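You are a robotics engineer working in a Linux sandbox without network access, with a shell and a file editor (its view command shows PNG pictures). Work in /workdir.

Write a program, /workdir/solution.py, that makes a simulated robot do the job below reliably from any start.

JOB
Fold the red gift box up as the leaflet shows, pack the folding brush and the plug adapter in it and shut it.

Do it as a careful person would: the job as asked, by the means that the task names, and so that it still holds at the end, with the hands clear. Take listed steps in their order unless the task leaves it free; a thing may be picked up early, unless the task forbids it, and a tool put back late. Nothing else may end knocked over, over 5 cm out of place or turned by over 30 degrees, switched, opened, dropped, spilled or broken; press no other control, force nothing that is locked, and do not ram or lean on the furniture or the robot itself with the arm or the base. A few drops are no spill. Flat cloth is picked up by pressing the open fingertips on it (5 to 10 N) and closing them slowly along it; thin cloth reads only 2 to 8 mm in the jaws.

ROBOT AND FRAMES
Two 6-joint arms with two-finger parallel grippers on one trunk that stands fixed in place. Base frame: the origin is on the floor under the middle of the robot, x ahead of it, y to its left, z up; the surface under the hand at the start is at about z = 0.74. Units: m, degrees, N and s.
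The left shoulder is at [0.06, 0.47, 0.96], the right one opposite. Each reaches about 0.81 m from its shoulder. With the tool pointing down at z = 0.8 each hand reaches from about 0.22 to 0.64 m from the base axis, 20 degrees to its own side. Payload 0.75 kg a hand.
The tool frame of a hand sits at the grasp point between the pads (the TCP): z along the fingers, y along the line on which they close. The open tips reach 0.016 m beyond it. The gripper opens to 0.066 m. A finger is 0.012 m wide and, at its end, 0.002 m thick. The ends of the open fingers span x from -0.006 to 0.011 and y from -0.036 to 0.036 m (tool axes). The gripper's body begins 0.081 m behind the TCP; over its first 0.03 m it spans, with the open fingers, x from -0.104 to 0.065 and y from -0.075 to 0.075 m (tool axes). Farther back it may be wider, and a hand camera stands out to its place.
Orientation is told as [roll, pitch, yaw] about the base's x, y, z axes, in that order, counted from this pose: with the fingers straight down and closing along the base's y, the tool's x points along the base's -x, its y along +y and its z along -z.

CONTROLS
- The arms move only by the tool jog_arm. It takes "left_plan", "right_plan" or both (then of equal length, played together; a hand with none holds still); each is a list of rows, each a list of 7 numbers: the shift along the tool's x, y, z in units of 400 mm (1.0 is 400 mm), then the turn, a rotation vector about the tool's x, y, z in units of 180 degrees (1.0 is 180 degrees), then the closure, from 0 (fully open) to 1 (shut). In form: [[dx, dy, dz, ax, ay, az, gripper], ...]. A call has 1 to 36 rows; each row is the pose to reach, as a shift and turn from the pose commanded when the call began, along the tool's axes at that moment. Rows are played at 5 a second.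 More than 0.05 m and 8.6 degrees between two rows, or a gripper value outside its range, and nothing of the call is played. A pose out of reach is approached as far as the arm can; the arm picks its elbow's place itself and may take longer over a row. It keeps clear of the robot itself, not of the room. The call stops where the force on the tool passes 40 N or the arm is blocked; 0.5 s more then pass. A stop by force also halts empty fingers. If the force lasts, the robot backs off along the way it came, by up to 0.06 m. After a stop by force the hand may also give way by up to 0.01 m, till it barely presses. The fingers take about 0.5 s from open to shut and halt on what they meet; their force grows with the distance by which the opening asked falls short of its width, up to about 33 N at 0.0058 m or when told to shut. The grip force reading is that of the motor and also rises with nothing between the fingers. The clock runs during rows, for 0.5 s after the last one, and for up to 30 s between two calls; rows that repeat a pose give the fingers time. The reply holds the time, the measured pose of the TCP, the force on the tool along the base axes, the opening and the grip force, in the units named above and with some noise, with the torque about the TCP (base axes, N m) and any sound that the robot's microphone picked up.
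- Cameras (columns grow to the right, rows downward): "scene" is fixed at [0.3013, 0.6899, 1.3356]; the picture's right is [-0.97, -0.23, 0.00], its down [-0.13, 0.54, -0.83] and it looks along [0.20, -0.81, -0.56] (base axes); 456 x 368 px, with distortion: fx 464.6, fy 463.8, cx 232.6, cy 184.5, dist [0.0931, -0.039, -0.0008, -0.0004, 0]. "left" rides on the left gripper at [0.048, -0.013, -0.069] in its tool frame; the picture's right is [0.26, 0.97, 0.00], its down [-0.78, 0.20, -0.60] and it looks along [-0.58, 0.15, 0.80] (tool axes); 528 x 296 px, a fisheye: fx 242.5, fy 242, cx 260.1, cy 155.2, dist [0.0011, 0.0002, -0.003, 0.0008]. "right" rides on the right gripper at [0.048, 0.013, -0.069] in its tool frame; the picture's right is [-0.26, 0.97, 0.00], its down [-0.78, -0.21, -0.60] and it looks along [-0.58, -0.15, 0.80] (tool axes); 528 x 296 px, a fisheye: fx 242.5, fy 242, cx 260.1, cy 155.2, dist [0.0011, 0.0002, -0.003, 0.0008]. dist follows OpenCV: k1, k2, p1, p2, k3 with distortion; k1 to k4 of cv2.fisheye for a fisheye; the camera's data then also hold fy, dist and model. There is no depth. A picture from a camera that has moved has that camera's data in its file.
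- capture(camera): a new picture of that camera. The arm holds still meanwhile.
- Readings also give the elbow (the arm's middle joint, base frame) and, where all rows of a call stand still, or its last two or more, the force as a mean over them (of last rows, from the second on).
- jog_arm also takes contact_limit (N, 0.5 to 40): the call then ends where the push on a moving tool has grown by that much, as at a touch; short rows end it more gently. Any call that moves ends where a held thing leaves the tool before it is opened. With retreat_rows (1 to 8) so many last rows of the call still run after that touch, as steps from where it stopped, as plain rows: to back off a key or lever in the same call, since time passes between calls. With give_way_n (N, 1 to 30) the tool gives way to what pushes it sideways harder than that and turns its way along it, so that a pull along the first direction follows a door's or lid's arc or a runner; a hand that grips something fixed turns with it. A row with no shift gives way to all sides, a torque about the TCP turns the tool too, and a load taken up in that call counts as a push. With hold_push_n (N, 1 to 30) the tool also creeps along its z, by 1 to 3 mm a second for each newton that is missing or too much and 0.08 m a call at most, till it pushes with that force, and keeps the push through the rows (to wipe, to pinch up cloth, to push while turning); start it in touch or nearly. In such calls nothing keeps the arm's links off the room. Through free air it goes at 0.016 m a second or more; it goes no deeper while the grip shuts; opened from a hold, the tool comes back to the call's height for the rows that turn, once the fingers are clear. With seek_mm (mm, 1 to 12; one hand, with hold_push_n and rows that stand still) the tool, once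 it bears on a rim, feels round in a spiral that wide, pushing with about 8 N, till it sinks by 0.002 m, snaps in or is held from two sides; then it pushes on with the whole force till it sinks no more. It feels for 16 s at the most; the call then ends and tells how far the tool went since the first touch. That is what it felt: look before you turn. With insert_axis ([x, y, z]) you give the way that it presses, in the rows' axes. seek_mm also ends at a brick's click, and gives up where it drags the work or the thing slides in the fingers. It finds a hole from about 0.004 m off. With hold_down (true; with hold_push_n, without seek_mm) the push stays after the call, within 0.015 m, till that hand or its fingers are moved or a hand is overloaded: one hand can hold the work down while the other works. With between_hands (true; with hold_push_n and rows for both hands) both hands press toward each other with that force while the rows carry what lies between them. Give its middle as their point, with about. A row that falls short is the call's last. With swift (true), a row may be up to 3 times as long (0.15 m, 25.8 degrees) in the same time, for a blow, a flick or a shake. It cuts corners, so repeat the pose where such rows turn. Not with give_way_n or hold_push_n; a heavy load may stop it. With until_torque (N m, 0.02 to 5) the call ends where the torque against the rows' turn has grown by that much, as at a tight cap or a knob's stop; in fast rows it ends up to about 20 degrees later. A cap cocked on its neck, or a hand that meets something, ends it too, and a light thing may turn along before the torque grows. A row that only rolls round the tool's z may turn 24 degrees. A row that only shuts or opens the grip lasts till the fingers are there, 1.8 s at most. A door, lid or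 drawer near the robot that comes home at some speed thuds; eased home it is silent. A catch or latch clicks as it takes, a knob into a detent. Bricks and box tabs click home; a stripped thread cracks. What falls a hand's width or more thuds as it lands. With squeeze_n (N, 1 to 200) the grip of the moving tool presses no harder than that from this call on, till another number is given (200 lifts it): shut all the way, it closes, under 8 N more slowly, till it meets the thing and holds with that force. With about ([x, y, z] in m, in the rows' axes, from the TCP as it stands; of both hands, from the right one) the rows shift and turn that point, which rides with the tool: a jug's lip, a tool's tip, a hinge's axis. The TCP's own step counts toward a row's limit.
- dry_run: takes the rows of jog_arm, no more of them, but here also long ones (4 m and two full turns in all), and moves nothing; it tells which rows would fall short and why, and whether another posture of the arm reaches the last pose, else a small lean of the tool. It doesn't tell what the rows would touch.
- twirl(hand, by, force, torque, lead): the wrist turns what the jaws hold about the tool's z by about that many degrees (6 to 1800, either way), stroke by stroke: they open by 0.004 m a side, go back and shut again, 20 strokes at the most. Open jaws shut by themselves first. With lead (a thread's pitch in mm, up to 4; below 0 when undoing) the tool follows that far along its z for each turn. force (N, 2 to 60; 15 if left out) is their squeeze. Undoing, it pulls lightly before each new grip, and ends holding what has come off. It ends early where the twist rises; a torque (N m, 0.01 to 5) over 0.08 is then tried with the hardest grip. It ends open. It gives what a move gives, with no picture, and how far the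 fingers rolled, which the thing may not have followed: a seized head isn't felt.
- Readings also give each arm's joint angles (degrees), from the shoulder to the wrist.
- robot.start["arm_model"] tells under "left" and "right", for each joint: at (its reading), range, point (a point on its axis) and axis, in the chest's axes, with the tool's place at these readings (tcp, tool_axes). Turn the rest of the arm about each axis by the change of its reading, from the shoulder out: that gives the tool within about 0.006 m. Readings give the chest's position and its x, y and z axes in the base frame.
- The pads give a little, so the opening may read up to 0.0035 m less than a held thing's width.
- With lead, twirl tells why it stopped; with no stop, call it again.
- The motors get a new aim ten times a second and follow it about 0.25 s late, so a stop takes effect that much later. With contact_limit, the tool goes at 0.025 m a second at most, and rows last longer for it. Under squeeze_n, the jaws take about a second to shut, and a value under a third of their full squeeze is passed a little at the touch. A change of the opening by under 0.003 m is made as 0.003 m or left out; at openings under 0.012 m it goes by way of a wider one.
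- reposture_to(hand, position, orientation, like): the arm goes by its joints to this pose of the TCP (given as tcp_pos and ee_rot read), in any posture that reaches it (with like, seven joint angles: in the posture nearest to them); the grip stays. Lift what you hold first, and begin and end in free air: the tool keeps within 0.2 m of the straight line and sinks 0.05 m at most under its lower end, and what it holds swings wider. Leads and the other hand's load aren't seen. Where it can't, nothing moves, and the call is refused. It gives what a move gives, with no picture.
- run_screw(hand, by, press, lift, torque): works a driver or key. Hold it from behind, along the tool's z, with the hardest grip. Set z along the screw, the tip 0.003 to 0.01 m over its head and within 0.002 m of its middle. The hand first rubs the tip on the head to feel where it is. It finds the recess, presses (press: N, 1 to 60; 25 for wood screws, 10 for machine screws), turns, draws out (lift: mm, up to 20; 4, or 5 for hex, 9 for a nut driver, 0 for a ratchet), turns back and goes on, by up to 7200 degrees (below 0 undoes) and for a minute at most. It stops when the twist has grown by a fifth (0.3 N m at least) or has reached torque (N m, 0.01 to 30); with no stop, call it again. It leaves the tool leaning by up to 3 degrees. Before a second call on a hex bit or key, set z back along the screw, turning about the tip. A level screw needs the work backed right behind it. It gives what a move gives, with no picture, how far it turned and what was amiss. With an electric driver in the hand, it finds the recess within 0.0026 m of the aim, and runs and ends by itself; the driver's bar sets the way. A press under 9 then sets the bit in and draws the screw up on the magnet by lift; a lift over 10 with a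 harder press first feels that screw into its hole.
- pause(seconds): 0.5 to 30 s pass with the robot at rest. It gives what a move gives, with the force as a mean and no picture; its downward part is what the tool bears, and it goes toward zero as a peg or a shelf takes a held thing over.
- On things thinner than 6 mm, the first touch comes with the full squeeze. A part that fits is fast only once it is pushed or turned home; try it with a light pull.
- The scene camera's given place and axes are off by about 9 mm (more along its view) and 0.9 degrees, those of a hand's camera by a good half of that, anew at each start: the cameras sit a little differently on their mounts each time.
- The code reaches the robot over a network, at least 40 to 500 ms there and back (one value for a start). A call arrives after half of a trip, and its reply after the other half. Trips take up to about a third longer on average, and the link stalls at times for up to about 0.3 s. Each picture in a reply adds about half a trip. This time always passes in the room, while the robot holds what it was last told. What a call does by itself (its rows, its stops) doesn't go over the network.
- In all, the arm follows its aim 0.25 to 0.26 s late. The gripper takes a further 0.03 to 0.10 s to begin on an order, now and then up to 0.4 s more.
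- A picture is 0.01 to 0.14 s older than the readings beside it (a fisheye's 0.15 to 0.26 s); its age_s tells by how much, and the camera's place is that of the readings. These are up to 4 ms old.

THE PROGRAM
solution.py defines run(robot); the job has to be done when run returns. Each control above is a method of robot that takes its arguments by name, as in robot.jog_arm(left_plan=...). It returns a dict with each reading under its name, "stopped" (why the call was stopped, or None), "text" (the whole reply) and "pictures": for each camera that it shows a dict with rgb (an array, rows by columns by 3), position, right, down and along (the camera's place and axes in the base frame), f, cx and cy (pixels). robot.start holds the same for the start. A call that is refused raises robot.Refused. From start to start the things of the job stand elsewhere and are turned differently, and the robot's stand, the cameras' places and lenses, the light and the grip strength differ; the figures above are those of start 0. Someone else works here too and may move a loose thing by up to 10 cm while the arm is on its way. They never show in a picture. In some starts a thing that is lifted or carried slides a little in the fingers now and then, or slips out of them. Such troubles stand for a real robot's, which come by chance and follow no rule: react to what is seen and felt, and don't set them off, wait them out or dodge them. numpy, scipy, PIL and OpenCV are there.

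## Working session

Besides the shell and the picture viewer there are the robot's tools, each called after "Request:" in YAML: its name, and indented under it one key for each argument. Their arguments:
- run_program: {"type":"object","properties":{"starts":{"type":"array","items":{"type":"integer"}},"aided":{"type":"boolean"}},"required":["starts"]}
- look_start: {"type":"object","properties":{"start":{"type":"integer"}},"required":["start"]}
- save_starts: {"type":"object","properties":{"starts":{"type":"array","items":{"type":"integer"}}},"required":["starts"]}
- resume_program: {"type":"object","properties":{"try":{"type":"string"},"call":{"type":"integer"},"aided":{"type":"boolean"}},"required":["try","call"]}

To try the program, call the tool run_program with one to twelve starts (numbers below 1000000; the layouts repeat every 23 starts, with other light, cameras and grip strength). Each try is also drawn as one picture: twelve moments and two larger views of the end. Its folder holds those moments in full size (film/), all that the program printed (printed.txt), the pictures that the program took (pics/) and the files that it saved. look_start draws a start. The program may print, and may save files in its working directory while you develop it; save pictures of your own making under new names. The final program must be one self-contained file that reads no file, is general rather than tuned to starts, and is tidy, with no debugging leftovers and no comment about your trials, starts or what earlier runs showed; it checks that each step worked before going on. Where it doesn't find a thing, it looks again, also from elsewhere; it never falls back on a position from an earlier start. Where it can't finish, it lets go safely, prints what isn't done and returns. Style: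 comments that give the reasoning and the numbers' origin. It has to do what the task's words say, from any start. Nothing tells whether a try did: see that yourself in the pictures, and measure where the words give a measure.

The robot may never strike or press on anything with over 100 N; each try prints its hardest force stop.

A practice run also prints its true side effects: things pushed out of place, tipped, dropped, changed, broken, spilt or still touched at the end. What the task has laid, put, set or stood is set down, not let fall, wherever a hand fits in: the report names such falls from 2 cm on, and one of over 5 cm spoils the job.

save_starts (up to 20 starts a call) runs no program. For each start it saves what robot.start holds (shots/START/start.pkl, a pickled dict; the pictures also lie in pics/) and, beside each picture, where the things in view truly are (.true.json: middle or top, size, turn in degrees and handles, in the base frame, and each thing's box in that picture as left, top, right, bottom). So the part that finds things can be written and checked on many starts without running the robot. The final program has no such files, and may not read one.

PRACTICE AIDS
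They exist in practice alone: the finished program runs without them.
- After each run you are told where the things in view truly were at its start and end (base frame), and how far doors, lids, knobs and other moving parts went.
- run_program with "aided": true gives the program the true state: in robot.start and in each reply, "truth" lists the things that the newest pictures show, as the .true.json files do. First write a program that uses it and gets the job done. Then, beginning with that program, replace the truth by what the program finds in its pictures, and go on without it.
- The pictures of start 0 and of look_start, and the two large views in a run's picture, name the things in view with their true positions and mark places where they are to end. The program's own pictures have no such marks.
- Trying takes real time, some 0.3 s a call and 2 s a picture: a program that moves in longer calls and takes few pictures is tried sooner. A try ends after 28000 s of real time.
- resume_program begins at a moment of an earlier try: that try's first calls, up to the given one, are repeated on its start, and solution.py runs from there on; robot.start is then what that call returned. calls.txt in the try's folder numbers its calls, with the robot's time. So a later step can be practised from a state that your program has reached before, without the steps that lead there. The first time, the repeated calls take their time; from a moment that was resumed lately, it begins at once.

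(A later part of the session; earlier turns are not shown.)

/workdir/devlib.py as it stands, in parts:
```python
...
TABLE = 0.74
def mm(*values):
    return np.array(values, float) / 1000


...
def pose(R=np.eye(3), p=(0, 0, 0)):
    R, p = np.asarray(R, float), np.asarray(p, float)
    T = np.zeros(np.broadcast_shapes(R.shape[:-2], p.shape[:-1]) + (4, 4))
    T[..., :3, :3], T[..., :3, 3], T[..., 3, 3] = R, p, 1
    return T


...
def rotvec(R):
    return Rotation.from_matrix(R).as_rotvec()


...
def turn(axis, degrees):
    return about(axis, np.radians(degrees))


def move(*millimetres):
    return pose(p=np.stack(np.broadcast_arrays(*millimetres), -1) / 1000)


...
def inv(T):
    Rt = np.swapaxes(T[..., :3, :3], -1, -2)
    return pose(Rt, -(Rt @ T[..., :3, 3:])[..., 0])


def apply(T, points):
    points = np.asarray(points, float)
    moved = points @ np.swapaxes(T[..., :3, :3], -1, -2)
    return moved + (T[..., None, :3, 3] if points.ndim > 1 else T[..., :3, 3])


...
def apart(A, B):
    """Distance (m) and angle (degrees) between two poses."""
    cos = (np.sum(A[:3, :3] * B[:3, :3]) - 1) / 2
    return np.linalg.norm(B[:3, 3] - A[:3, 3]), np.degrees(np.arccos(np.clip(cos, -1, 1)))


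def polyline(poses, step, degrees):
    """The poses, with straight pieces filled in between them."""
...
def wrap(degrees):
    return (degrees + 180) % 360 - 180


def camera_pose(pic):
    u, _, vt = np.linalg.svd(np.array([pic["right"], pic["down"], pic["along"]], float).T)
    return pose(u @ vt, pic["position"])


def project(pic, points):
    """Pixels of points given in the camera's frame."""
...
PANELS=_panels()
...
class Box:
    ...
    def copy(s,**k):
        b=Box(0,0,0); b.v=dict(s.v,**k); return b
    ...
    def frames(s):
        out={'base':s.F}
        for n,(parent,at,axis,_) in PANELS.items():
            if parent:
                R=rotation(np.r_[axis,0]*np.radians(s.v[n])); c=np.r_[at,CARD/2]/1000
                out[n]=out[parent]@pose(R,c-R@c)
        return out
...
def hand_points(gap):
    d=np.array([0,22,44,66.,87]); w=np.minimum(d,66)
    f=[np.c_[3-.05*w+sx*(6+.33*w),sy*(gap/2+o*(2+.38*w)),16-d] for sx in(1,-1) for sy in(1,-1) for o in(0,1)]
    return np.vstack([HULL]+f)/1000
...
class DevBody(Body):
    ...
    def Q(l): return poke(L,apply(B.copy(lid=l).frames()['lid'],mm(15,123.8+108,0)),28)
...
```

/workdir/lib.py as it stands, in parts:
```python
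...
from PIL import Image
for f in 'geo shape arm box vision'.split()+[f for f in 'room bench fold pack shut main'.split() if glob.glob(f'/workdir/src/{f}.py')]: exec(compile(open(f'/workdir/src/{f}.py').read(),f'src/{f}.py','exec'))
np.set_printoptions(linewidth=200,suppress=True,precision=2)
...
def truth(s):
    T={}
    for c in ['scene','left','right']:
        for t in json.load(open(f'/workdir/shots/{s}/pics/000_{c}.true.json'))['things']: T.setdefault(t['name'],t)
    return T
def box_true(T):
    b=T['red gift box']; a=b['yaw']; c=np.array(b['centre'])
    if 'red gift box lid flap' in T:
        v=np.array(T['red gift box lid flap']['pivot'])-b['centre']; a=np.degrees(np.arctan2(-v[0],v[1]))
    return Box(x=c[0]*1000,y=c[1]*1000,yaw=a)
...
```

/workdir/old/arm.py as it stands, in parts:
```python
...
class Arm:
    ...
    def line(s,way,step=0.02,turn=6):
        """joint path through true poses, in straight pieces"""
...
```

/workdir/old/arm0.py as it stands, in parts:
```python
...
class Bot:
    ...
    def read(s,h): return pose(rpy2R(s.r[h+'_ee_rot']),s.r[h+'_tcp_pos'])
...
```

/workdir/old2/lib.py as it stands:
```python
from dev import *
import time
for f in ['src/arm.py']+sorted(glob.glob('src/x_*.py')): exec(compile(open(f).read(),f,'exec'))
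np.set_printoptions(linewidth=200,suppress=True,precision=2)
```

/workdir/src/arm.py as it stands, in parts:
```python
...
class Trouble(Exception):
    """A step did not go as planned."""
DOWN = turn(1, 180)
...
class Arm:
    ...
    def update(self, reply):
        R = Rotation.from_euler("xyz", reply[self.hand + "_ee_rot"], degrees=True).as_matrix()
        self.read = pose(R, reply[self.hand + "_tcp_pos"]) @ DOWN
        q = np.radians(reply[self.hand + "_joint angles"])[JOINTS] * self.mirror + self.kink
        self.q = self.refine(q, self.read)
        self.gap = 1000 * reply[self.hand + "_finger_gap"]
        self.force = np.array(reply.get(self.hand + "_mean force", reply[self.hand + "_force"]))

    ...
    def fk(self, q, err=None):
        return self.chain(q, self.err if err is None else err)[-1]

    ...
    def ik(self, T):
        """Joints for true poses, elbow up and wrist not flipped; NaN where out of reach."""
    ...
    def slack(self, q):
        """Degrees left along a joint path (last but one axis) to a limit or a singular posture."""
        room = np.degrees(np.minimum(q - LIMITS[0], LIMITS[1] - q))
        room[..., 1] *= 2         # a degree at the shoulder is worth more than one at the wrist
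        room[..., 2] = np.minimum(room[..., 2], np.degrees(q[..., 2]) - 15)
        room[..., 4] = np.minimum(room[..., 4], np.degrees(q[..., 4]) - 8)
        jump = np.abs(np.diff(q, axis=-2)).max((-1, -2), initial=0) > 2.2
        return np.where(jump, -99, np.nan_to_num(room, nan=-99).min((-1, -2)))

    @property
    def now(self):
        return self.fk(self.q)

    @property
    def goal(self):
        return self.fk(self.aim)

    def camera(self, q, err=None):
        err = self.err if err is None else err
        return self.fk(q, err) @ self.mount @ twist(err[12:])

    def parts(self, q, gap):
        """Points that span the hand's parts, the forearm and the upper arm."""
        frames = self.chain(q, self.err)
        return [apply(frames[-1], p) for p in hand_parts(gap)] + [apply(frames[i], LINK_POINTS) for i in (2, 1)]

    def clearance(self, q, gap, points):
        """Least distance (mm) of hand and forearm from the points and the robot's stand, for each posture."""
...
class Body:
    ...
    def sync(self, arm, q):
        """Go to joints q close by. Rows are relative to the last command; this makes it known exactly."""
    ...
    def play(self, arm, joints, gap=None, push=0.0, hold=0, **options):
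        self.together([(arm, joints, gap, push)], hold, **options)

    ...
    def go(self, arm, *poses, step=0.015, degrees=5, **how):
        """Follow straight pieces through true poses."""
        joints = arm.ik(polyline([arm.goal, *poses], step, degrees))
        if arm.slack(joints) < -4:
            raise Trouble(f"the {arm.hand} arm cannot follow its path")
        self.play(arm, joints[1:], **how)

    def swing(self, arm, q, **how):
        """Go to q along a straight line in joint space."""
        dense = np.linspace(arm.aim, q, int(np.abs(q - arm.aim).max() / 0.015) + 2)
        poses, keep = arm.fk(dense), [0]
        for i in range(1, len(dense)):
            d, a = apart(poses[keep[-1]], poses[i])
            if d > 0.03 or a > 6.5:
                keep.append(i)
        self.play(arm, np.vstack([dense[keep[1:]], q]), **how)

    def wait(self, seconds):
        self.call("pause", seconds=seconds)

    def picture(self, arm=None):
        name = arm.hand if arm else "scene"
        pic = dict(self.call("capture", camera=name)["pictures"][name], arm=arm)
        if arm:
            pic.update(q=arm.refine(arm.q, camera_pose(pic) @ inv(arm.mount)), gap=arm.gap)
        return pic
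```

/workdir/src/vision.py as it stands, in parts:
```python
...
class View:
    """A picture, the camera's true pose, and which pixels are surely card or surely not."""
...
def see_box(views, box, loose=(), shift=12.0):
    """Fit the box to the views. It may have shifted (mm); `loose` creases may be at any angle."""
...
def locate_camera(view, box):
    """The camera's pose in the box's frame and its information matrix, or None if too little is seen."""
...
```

```bash
cd /workdir; cat > src/calibrate.py <<'E'


# ------------------------------------------------------------- calibration
# The flat blank is a known target: each picture of it tells where a hand's camera truly
# is, and a dozen of them give the 18 errors of that arm.

# How large the errors come (rad, m): base, joint zeros of shoulder to wrist, camera mount.
ERROR_SIZES = np.repeat([0.01, 0.005, 0.015, 0.05, 0.008, 0.005], 3)
# What those errors can't explain, such as play and flexing (rad, m).
PLAY = np.repeat([0.004, 0.0008], 3)

Sight = namedtuple("Sight", "q camera weight")


def small_twists(D):
    return np.concatenate([rotvec(D[..., :3, :3]), D[..., :3, 3]], -1)


def sight_of(view, box):
    found = locate_camera(view, box)
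    if found:
        doubt = np.linalg.inv(found[1]) + np.diag(PLAY ** 2)
        return Sight(view.pic["q"], found[0], np.linalg.cholesky(np.linalg.inv(doubt)).T)


def fit_errors(sights, box):
    """Set the arms' errors from their sights. Gives the blank's place and each arm's number of good sights."""
    stacks = {arm: [np.array(column) for column in zip(*rows)] for arm, rows in sights.items() if rows}

    def split(x):
        return box.but(x=x[0], y=x[1], yaw=x[2]), x[3:].reshape(-1, 18) * ERROR_SIZES

    def misses(x):
        placed, errors = split(x)
        return [(weight @ small_twists(inv(placed.pose @ camera) @ arm.camera(q, err))[..., None])[..., 0]
                for (arm, (q, camera, weight)), err in zip(stacks.items(), errors)]

    x = np.concatenate([[box["x"], box["y"], box["yaw"]]] + [arm.err / ERROR_SIZES for arm in stacks])
    x = least_squares(lambda x: np.r_[np.vstack(misses(x)).ravel(), x[3:]], x, loss="cauchy", f_scale=2.5,
                      ftol=1e-4).x
    placed, errors = split(x)
    for arm, err in zip(stacks, errors):
        arm.err = err
    return placed, [int(np.sum(np.linalg.norm(miss, axis=1) < 6)) for miss in misses(x)]


def telling_postures(arm, pic, box, things, count, seed):
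    """Postures over the blank that together tell the most about the arm's errors, in a short order."""
    random, n = np.random.default_rng(seed).uniform, 2500
    aims = apply(box.pose, np.c_[random(-0.12, 0.12, n), random(-0.15, 0.25, n), np.zeros(n)])
    T = (pose(p=aims) @ turn(2, arm.heading(aims) + random(-70, 70, n)) @ turn(1, -random(0, 60, n)) @ DOWN
         @ turn(2, random(-180, 180, n)) @ turn(1, 12) @ move(0, 0, -random(110, 230, n)))
    q = arm.ik(T)
    q = q[(arm.slack(q[:, None]) > 10) & (apply(T, hand_points(66)[::3])[..., 2].min(1) > TABLE + 0.085)]
    cameras = arm.camera(q)
    # The fingers fill the lower two fifths of the picture.
    uv = project(pic, apply(inv(cameras) @ box.pose, box.points()[::20]))
    seen = ((uv > 0) & (uv < np.multiply(pic["rgb"].shape[1::-1], (1, 0.6)))).all(-1).mean(1)
    q = q[np.argsort(-seen)[:250]]
    q = q[arm.clearance(q, 66, things) > 50]
    steps = [small_twists(inv(arm.camera(q)) @ arm.camera(q, arm.err + step)) for step in np.diag(ERROR_SIZES) / 100]
    J = np.stack(steps, -1) * 100 / PLAY[:, None]
    gains, known, chosen = np.swapaxes(J, 1, 2) @ J, np.eye(18), []
    for _ in range(count):
        worth = np.linalg.slogdet(known + gains)[1]
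        worth[chosen] = 0
        chosen.append(worth.argmax())
        known = known + gains[chosen[-1]]
    return sorted(q[chosen], key=lambda q: q[3] + q[5])
E
cat > src/bench.py <<'E'


# --------------------------------------------------------------- the bench

class Bench(Body):
    """The robot, with what it knows of the box and the room."""

    def __init__(self, robot):
        super().__init__(robot)
        self.box = None
        self.room = Room()

    def other(self, arm):
        return self.arms[1 - self.arms.index(arm)]

    def things(self, arm):
        """Points on all that this arm must not hit."""
        other = self.other(arm)
        card = [apply(self.box.pose, self.box.points())] if self.box else []
        return np.vstack(card + [self.room.points] + other.parts(other.q, other.gap))

    def route(self, arm, goal, gap):
        """A way through free air: out in a straight line, across by the joints, in in a straight line."""
        things = self.things(arm)

        def exits(T, gap):
            for back, up in ((0, 0), (0, 50), (50, 0), (50, 50), (0, 110), (90, 0), (60, 110), (0, 170)):
                end = move(0, 0, up) @ T @ move(0, 0, -back)
                q = arm.ik(polyline([T, end], 0.015, 5))
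                if arm.slack(q[1:]) > -2:
                    room = arm.clearance(q, gap, things)
                    if room.min() > min(room[0], 8) - 1.5:
                        yield back + up, end, q[-1]

        ways = product(exits(arm.goal, arm.gap), list(exits(goal, gap)), (0, 70, 150))
        best = 8, None
        for (out, start, q0), (back, _, q1), rise in sorted(ways, key=lambda w: w[0][0] + w[1][0] + w[2]):
            middle = arm.ik(move(0, 0, rise) @ arm.fk((q0 + q1) / 2))
            q = np.vstack([np.linspace(q0, middle, 14), np.linspace(middle, q1, 14)])
            if not arm.slack(q) > -2:
                continue
            lowest = 1000 * (apply(arm.fk(q), hand_points(gap))[..., 2].min() - TABLE)
            room = min(arm.clearance(q, max(gap, arm.gap), things).min(), lowest + 10)
            if room > best[0]:
                best = room, ([start] if out else [], [middle, q1] if rise else [q1], [goal] if back else [])
            if room > 25:
                break
        return best[1]

    def reach(self, arm, goal, gap=None):
        """Bring the hand to a true pose, clear of everything."""
        gap = arm.gap if gap is None else gap
        way = self.route(arm, goal, gap)
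        if not way:
            raise Trouble(f"the {arm.hand} arm has no free way")
        out, across, back = way
        if out:
            self.go(arm, *out)
        self.swing(arm, *across, gap=gap)
        self.sync(arm, arm.aim)
        if back:
            self.go(arm, *back, hold=1)

    # ---- looking

    def view(self, arm=None):
        pic = self.picture(arm)
        camera = arm.camera(pic["q"]) if arm else camera_pose(pic)
        return View(pic, camera, [part for arm in self.arms for part in arm.parts(arm.q, arm.gap)])

    def aim_camera(self, arm, target, distance=340, slope=40, veer=0):
        """Put the hand's camera that far (mm) from the target, looking down on it from its own side."""
        things, gap = self.things(arm), 66 if arm.empty else arm.gap
        changes = product((0, 50, 100, 160), (0, -12, 12, -24), (0, -20, 20, -40, 40))
        for farther, steeper, aside in sorted(changes, key=lambda c: c[0] / 3 + abs(c[1]) + abs(c[2]) * 0.7):
            # The clear part of the picture lies about 18 degrees off the fingers' axis.
            T = (pose(p=target) @ turn(2, arm.heading(target) + veer + aside) @ turn(1, -slope - steeper)
                 @ move(0, 0, distance + farther) @ turn(1, 18) @ DOWN @ move(-48, 0, 69))
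            q = arm.ik(T)[None]
            if arm.slack(q) > 5 and arm.clearance(q, gap, things)[0] > 40:
                if apart(T, arm.goal)[0] > 0.03 or apart(T, arm.goal)[1] > 8 or gap > arm.gap + 5:
                    self.reach(arm, T, gap)
                return
        raise Trouble(f"the {arm.hand} hand has no place to look from")

    def overview(self, veer=0):
        """Both hands stand back and look at the box."""
        points = apply(self.box.pose, self.box.points())
        target = (points.min(0) + points.max(0)) / 2
        for arm in sorted(self.arms, key=lambda arm: np.linalg.norm(arm.goal[:3, 3] - target)):
            self.aim_camera(arm, target, veer=veer * np.sign(arm.shoulder[1]))
        return [self.view(arm) for arm in self.arms]

    def park(self, arm):
        """Out of the other arm's way."""
        side = np.sign(arm.shoulder[1])
        self.reach(arm, move(350, 380 * side, 1020) @ turn(2, -30 * side) @ DOWN)

    def find_blank(self):
        """Search the scene picture and, if that isn't enough, the hands' pictures from more and more places."""
        views = [self.view()]
        for y in (None, 0, -200, 200):
            if y is not None:
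                for arm in self.arms:
                    self.aim_camera(arm, mm(380, y, 740), distance=400)
                views += [self.view(arm) for arm in self.arms] + [self.view()]
            box, share = find_blank(views)
            if share > 0.4:
                self.box = box
                self.box, share = find_blank(views + self.overview())
                if share > 0.7:
                    return
        raise Trouble("the flat box was not found")

    def calibrate(self):
        """Find the blank and the arms' errors; anew if the blank was moved meanwhile."""
        for arm in self.arms:
            self.sync(arm, arm.q)
        for attempt in range(4):
            self.find_blank()
            sights, views = {arm: [] for arm in self.arms}, []

            def note(view):
                sight = sight_of(view, self.box)
                views.append(view)
                if sight:
                    sights[view.pic["arm"]].append(sight)
                    self.box, good = fit_errors(sights, self.box)
                    return good

            for view in self.overview():
                note(view)
            for arm in self.arms:
                self.park(self.other(arm))
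                pic = views[self.arms.index(arm)].pic
                for q in telling_postures(arm, pic, self.box, self.things(arm), 10, attempt):
                    if self.route(arm, arm.fk(q), 66):
                        self.reach(arm, arm.fk(q), 66)
                        note(self.view(arm))
            last = self.overview()
            good = [note(view) for view in last][-1]
            for view in views:
                view.camera = view.pic["arm"].camera(view.pic["q"])
            before, after = (see_box(pair, self.box)[0] for pair in (views[:2], last))
            shift, angle = apart(before.pose, after.pose)
            if good and min(good) >= 9 and shift < 0.003 and angle < 1:
                return views
        raise Trouble("the arms could not be calibrated")
E
cat > src/room.py <<'E'


class Room:
    def __init__(self):
        self.points = np.zeros((0, 3))
E
python3 - <<'E'
s=open('src/arm.py').read()
s=s.replace('''    def camera(self, q, err=None):''','''    @property
    def empty(self):
        return self.gap < 66 * (1 - self.closure) + 1.5

    def heading(self, points):
        """The direction (degrees) from the shoulder to points."""
        x, y, _ = np.moveaxis(points - self.shoulder, -1, 0)
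        return np.degrees(np.arctan2(y, x))

    def camera(self, q, err=None):''')
a=s.index('    def swing(self'); b=s.index('    def wait(self')
s=s[:a]+'''    def swing(self, arm, *postures, **how):
        """Go through postures along straight lines in joint space."""
        corners = [arm.aim, *postures]
        dense = np.vstack([np.linspace(a, b, int(np.abs(b - a).max() / 0.015) + 2) for a, b in zip(corners, postures)])
        poses, keep = arm.fk(dense), [0]
        for i in range(1, len(dense)):
            d, a = apart(poses[keep[-1]], poses[i])
            if d > 0.03 or a > 6.5:
                keep.append(i)
        self.play(arm, np.vstack([dense[keep[1:]], postures[-1]]), **how)

'''+s[b:]
open('src/arm.py','w').write(s)
E
cat > devrun.py <<'E'

# ======================= dev wrapper
import pickle,os,sys,traceback,time
np.set_printoptions(linewidth=200,suppress=True,precision=1)
NAMES={'lid':'lid','lid flap':'flap','back wall':'back','left lid wing':'left_wing','right lid wing':'right_wing','left front ear':'left_front_ear','right front ear':'right_front_ear','left back ear':'left_back_ear','right back ear':'right_back_ear','left side':'left_side','right side':'right_side','front wall':'front','wall top':'rim','inner wall':'inner'}
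SHORT={n:(''.join(w[0] for w in n.split('_')).upper() if '_' in n else n) for n in PANELS}
PIV={'lid':(0,123.8),'flap':(0,246.6),'back':(0,66.5),'left_wing':(-87,185.5),'right_wing':(87,185.5),'left_front_ear':(-120.7,-63.2),'right_front_ear':(120.7,-63.2),'left_back_ear':(-120.7,63.2),'right_back_ear':(120.7,63.2),'left_side':(-91.5,0),'right_side':(91.5,0),'front':(0,-66.5),'rim':(0,-123.5),'inner':(0,-130.5)}
def truth_box(things,old=None,guess=None):
    T={t['name'].replace('red gift box ',''):t for t in things}
    B=Box(old or {}); parts={NAMES[k]:t for k,t in T.items() if k in NAMES}
    for n,t in parts.items(): B[n]=t['now']
    t=T.get('red gift box')
    if t: B.update(x=t['centre'][0]*1000,y=t['centre'][1]*1000,yaw=t['yaw'])
    if 'inside' in T: B['yaw']=T['inside']['yaw']
    ref=guess or old
    if ref and abs(wrap(B['yaw']-ref['yaw']))>135: B['yaw']=wrap(B['yaw']+180)
    def known(n): return n=='base' or (n in parts and known(PANELS[n][0]))
    use=[n for n in parts if known(PANELS[n][0])]
    if use:
        x0=np.array([B['x'],B['y'],B['yaw']],float)
        def res(x):
            b=B.but(x=x[0],y=x[1],yaw=x[2]); fr=b.frames(); F=b.pose
            return np.r_[np.concatenate([(apply(F@fr[n],mm(*PIV[n],1.5))-parts[n]['pivot'])[:2]*1000 for n in use]),(x-x0)*([1,1,1] if t else [.001,.001,.01])]
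        x=least_squares(res,x0,max_nfev=5).x; B.update(x=x[0],y=x[1],yaw=x[2])
    B.seen=set(parts); B.lift=(t['centre'][2]-.7415,t.get('tilt')) if t else None
    return B
def brief(B,skip=True):
    return '(%.0f %.0f %.1f) '%(B['x'],B['y'],B['yaw'])+' '.join('%s%s%.0f'%(SHORT[n],'=' if n in getattr(B,'seen',PANELS) else '~',B[n]) for n in PANELS if n!='base' and abs(B[n])>1.5 and not(skip and n in SIDES+EARS+['front'] and abs(B[n]-88.5)<2.6) and not(skip and n in('rim','inner') and B['inner']>90))+(' UP%.0f,%s'%(B.lift[0]*1000,B.lift[1]) if getattr(B,'lift',None) and (B.lift[0]>.0015 or (B.lift[1] or 0)>1) else '')
class DevBench(Bench):
    def __init__(s,robot):
        s.calls=0; s.log=[]; s.seen=robot.start.get('truth',[]); s._tb=None; s._old=None; s.npic=0; s.wall=0
        super().__init__(robot)
    def call(s,control,**k):
        t=time.time(); r=super().call(control,**k); s.calls+=1; s.wall+=time.time()-t
        if 'truth' in r: s.seen=r['truth']; s._old=s._tb or s._old; s._tb=None
        for l in r['text'].split('\n'):
            if any(w in l for w in('heard','stopped','short')) and 'truth' not in l: print('   ',s.calls,'NOTE',l[:200])
        return r
    def view(s,arm=None):
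        v=super().view(arm); s.npic+=1
        s.log.append(dict(call=s.calls,pic={k:(x.hand if k=='arm' and x else x) for k,x in v.pic.items()},camera=v.camera,open=np.packbits(v.open>0),truth=s.seen,box=s.box and dict(s.box),err=[a.err for a in s.arms]))
        return v
    @property
    def true(s):
        if s._tb is None: s._tb=truth_box(s.seen,s._old,s.box)
        return s._tb
    def tell(s,a,tag=''):
        if not s.seen: print(s.calls,tag,a.hand[0],'gap %.1f'%a.gap); return
        F=inv(s.box.pose); T=F@a.now; D=F@a.goal
        print(s.calls,tag,a.hand[0],'off',(T[:3,3]-D[:3,3])*1000,'F',np.round(F[:3,:3]@a.force),'gap %.1f'%a.gap,brief(s.true))
    def mark(s,name):
        rb,lg=s.robot,s.log; s.robot=None; s.log=[]
        pickle.dump(s,open('ck_%s_%d.pkl'%(name,s.calls),'wb')); s.robot,s.log=rb,lg; print('MARK',name,s.calls,'pics',s.npic,'wall %.0f cpu %.0f sim %.0f'%(s.wall,time.process_time(),s.reply['time_s']))
def run(robot):
    sys.stdout.reconfigure(line_buffering=True) if hasattr(sys.stdout,'reconfigure') else None
    if robot.start['time_s']>0.5: b=pickle.load(open('/workdir/resume.pkl','rb')); b.robot=robot
    else: b=DevBench(robot)
    try: body(b,robot.start['time_s']>0.5)
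    except Exception: traceback.print_exc(file=sys.stdout)
    finally: pickle.dump(b.log,open('log.pkl','wb'))
E
cat > mk.sh <<'E'
cd /workdir; FILES=""; for f in geo shape arm box vision calibrate room items bench fold pack shut main; do [ -f src/$f.py ] && FILES="$FILES src/$f.py"; done
cat $FILES > full.py
cat full.py devrun.py "$@" > devlib.py
python3 -c "import ast;ast.parse(open('devlib.py').read())"
cat > solution.py <<'F'
import sys,shutil
sys.path.insert(0,'/workdir'); sys.dont_write_bytecode=True
shutil.copy('/workdir/devlib.py','devlib_used.py')
import devlib
def run(robot): devlib.run(robot)
F
E
sed -i "s/'room bench fold/'calibrate room items bench fold/" lib.py
cat > exp.py <<'E'
_fe=fit_errors
def fit_errors(sights,box):
    r=_fe(sights,box); print('  fit',[len(v) for v in sights.values()],r[1],brief(r[0])); return r
def body(b,resumed):
    views=b.calibrate(); print(brief(b.box),'true',brief(b.true))
    for a in b.arms: v=a.err; print(a.hand,np.degrees(v[:3]),v[3:6]*1e3,np.degrees(v[6:12]),np.degrees(v[12:15]),v[15:]*1e3)
    b.mark('cal')
    L,R=b.arms
    for a,y in ((L,300),(L,100),(R,-100),(R,-300)):
        b.aim_camera(a,mm(570,y,740),distance=300,slope=30); b.view(a)
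    for a,y in ((R,-50),(L,150)):
        b.aim_camera(a,mm(570,y,740),distance=300,slope=40,veer=-30*np.sign(a.shoulder[1])); b.view(a)
    b.mark('survey')
E
sh mk.sh exp.py
cat > fake.py <<'E'
# kinematic stand-in for the robot: perfect tracking, no physics, no pictures
class Fake:
    class Refused(Exception): pass
    def __init__(s,start): s.start=start
E
cat > t3.py <<'E'
from lib import *
exec(open('fake.py').read())
for s in (8,10,5):
    st=start(s); b=Bench(Fake(st)); b.box=box_true(truth(s))
    for a in b.arms:
        t=time.time(); Q=telling_postures(a,st['pictures'][a.hand],b.box,b.things(a)[:1200],10,0); print(s,a.hand,'%.1f'%(time.time()-t))
        if s==8 or a.hand=='left' and s==10:
            for q in Q: T=a.fk(q); print('  ',np.degrees(q).round(),T[:3,3],np.degrees(np.arccos(-T[2,2])).round())
        t=time.time(); w=b.route(a,a.fk(Q[0]),66); print(w and [len(x) for x in w],'%.2f'%(time.time()-t))
E
python3 t3.py
```

```text
8 left 0.2
   [ -23.    6.  139.  -95.   32. -108.] [0.31 0.25 0.89] 49.0
   [  -9.   41.   92.  -65.   64. -116.] [0.46 0.24 0.87] 55.0
   [-109.   15.  121.   62.   53. -133.] [0.09 0.13 0.9 ] 46.0
   [-89.  51.  58.  32.  71. -92.] [ 0.16 -0.06  0.88] 30.0
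   [ -68.   27.  120.  103.   30. -124.] [0.31 0.13 0.84] 48.0
   [-25.  60.  41. -31.  90.  16.] [0.49 0.16 0.88] 33.0
   [-49.  61.  29. -20.  94.   6.] [0.37 0.01 0.92] 21.0
   [-31.  62.  43. -49.  79. 111.] [0.47 0.06 0.89] 48.0
   [-75.  38.  81.  42.  63.  98.] [0.3  0.05 0.9 ] 37.0
   [-94.  68.  25.  37.  68. 118.] [ 0.13 -0.19  0.91] 41.0
[0, 1, 0] 0.05
8 right 0.1
   [  73.   43.   57.   -8.   71. -136.] [0.25 0.04 0.94] 13.0
   [103.  -9. 143. -51.  60. -44.] [ 0.15 -0.28  0.91] 42.0
   [-18.  35.  91.  43.  79. -97.] [ 0.45 -0.45  0.9 ] 47.0
   [-13.  37.  93.  40.  80. -80.] [ 0.42 -0.42  0.87] 47.0
   [105.  36.  90. -38.  85.  83.] [ 0.09 -0.11  0.89] 46.0
   [60. 57. 35. -3. 85. 66.] [0.36 0.01 0.92] 4.0
   [17. 61. 55. 48. 94. 21.] [ 0.47 -0.19  0.86] 55.0
   [138. -16. 156. -49.  67. 137.] [ 0.1  -0.32  0.89] 47.0
   [  0. -17. 151.  68.  28. 128.] [ 0.29 -0.38  0.9 ] 42.0
   [  2.   6. 154. 119.  44. 123.] [ 0.3  -0.34  0.87] 56.0
None 0.74
10 left 0.1
   [ -38.   32.   99.  -79.   23. -137.] [0.42 0.09 0.89] 49.0
   [ -26.   75.   26.  -56.   71. -153.] [0.56 0.05 0.87] 55.0
   [ -30.   57.   60.  -59.   63. -103.] [0.47 0.06 0.87] 52.0
   [ -91.   33.   94.   60.   49. -115.] [0.18 0.   0.9 ] 46.0
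   [-39.  67.  32. -46.  75.   7.] [ 0.45 -0.02  0.9 ] 46.0
   [-73.  76.  25.  50.  70. -61.] [ 0.39 -0.1   0.85] 49.0
   [-50.  63.  26. -22.  81.  16.] [ 0.4  -0.04  0.93] 24.0
   [-39.  35.  92. -64.  41.  82.] [0.37 0.06 0.89] 46.0
   [-78.  66.  31.  39.  74.  78.] [ 0.31 -0.11  0.89] 40.0
   [-87.  67.  31.  29.  47. 152.] [ 0.16 -0.22  0.9 ] 44.0
[0, 1, 0] 0.06
10 right 0.1
[0, 1, 0] 0.05
5 left 0.1
[0, 1, 0] 0.04
5 right 0.1
[0, 1, 0] 0.04
```

```bash
cd /workdir; python3 - <<'E'
s=open('src/calibrate.py').read()
s=s.replace('''    q = q[(arm.slack(q[:, None]) > 10) & (apply(T, hand_points(66)[::3])[..., 2].min(1) > TABLE + 0.085)]
''','''    near = np.linalg.norm(T[:, :2, 3] - apply(box.pose, mm(0, 50, 0))[:2], axis=1) < 0.23
    high = apply(T, hand_points(66)[::3])[..., 2].min(1) > TABLE + 0.085
    q = q[(arm.slack(q[:, None]) > 10) & near & high & (T[:, 0, 3] > 0.2)]
''').replace('uniform, 2500','uniform, 5000')
open('src/calibrate.py','w').write(s)
E
sh mk.sh exp.py
```

```text
(no output)
```

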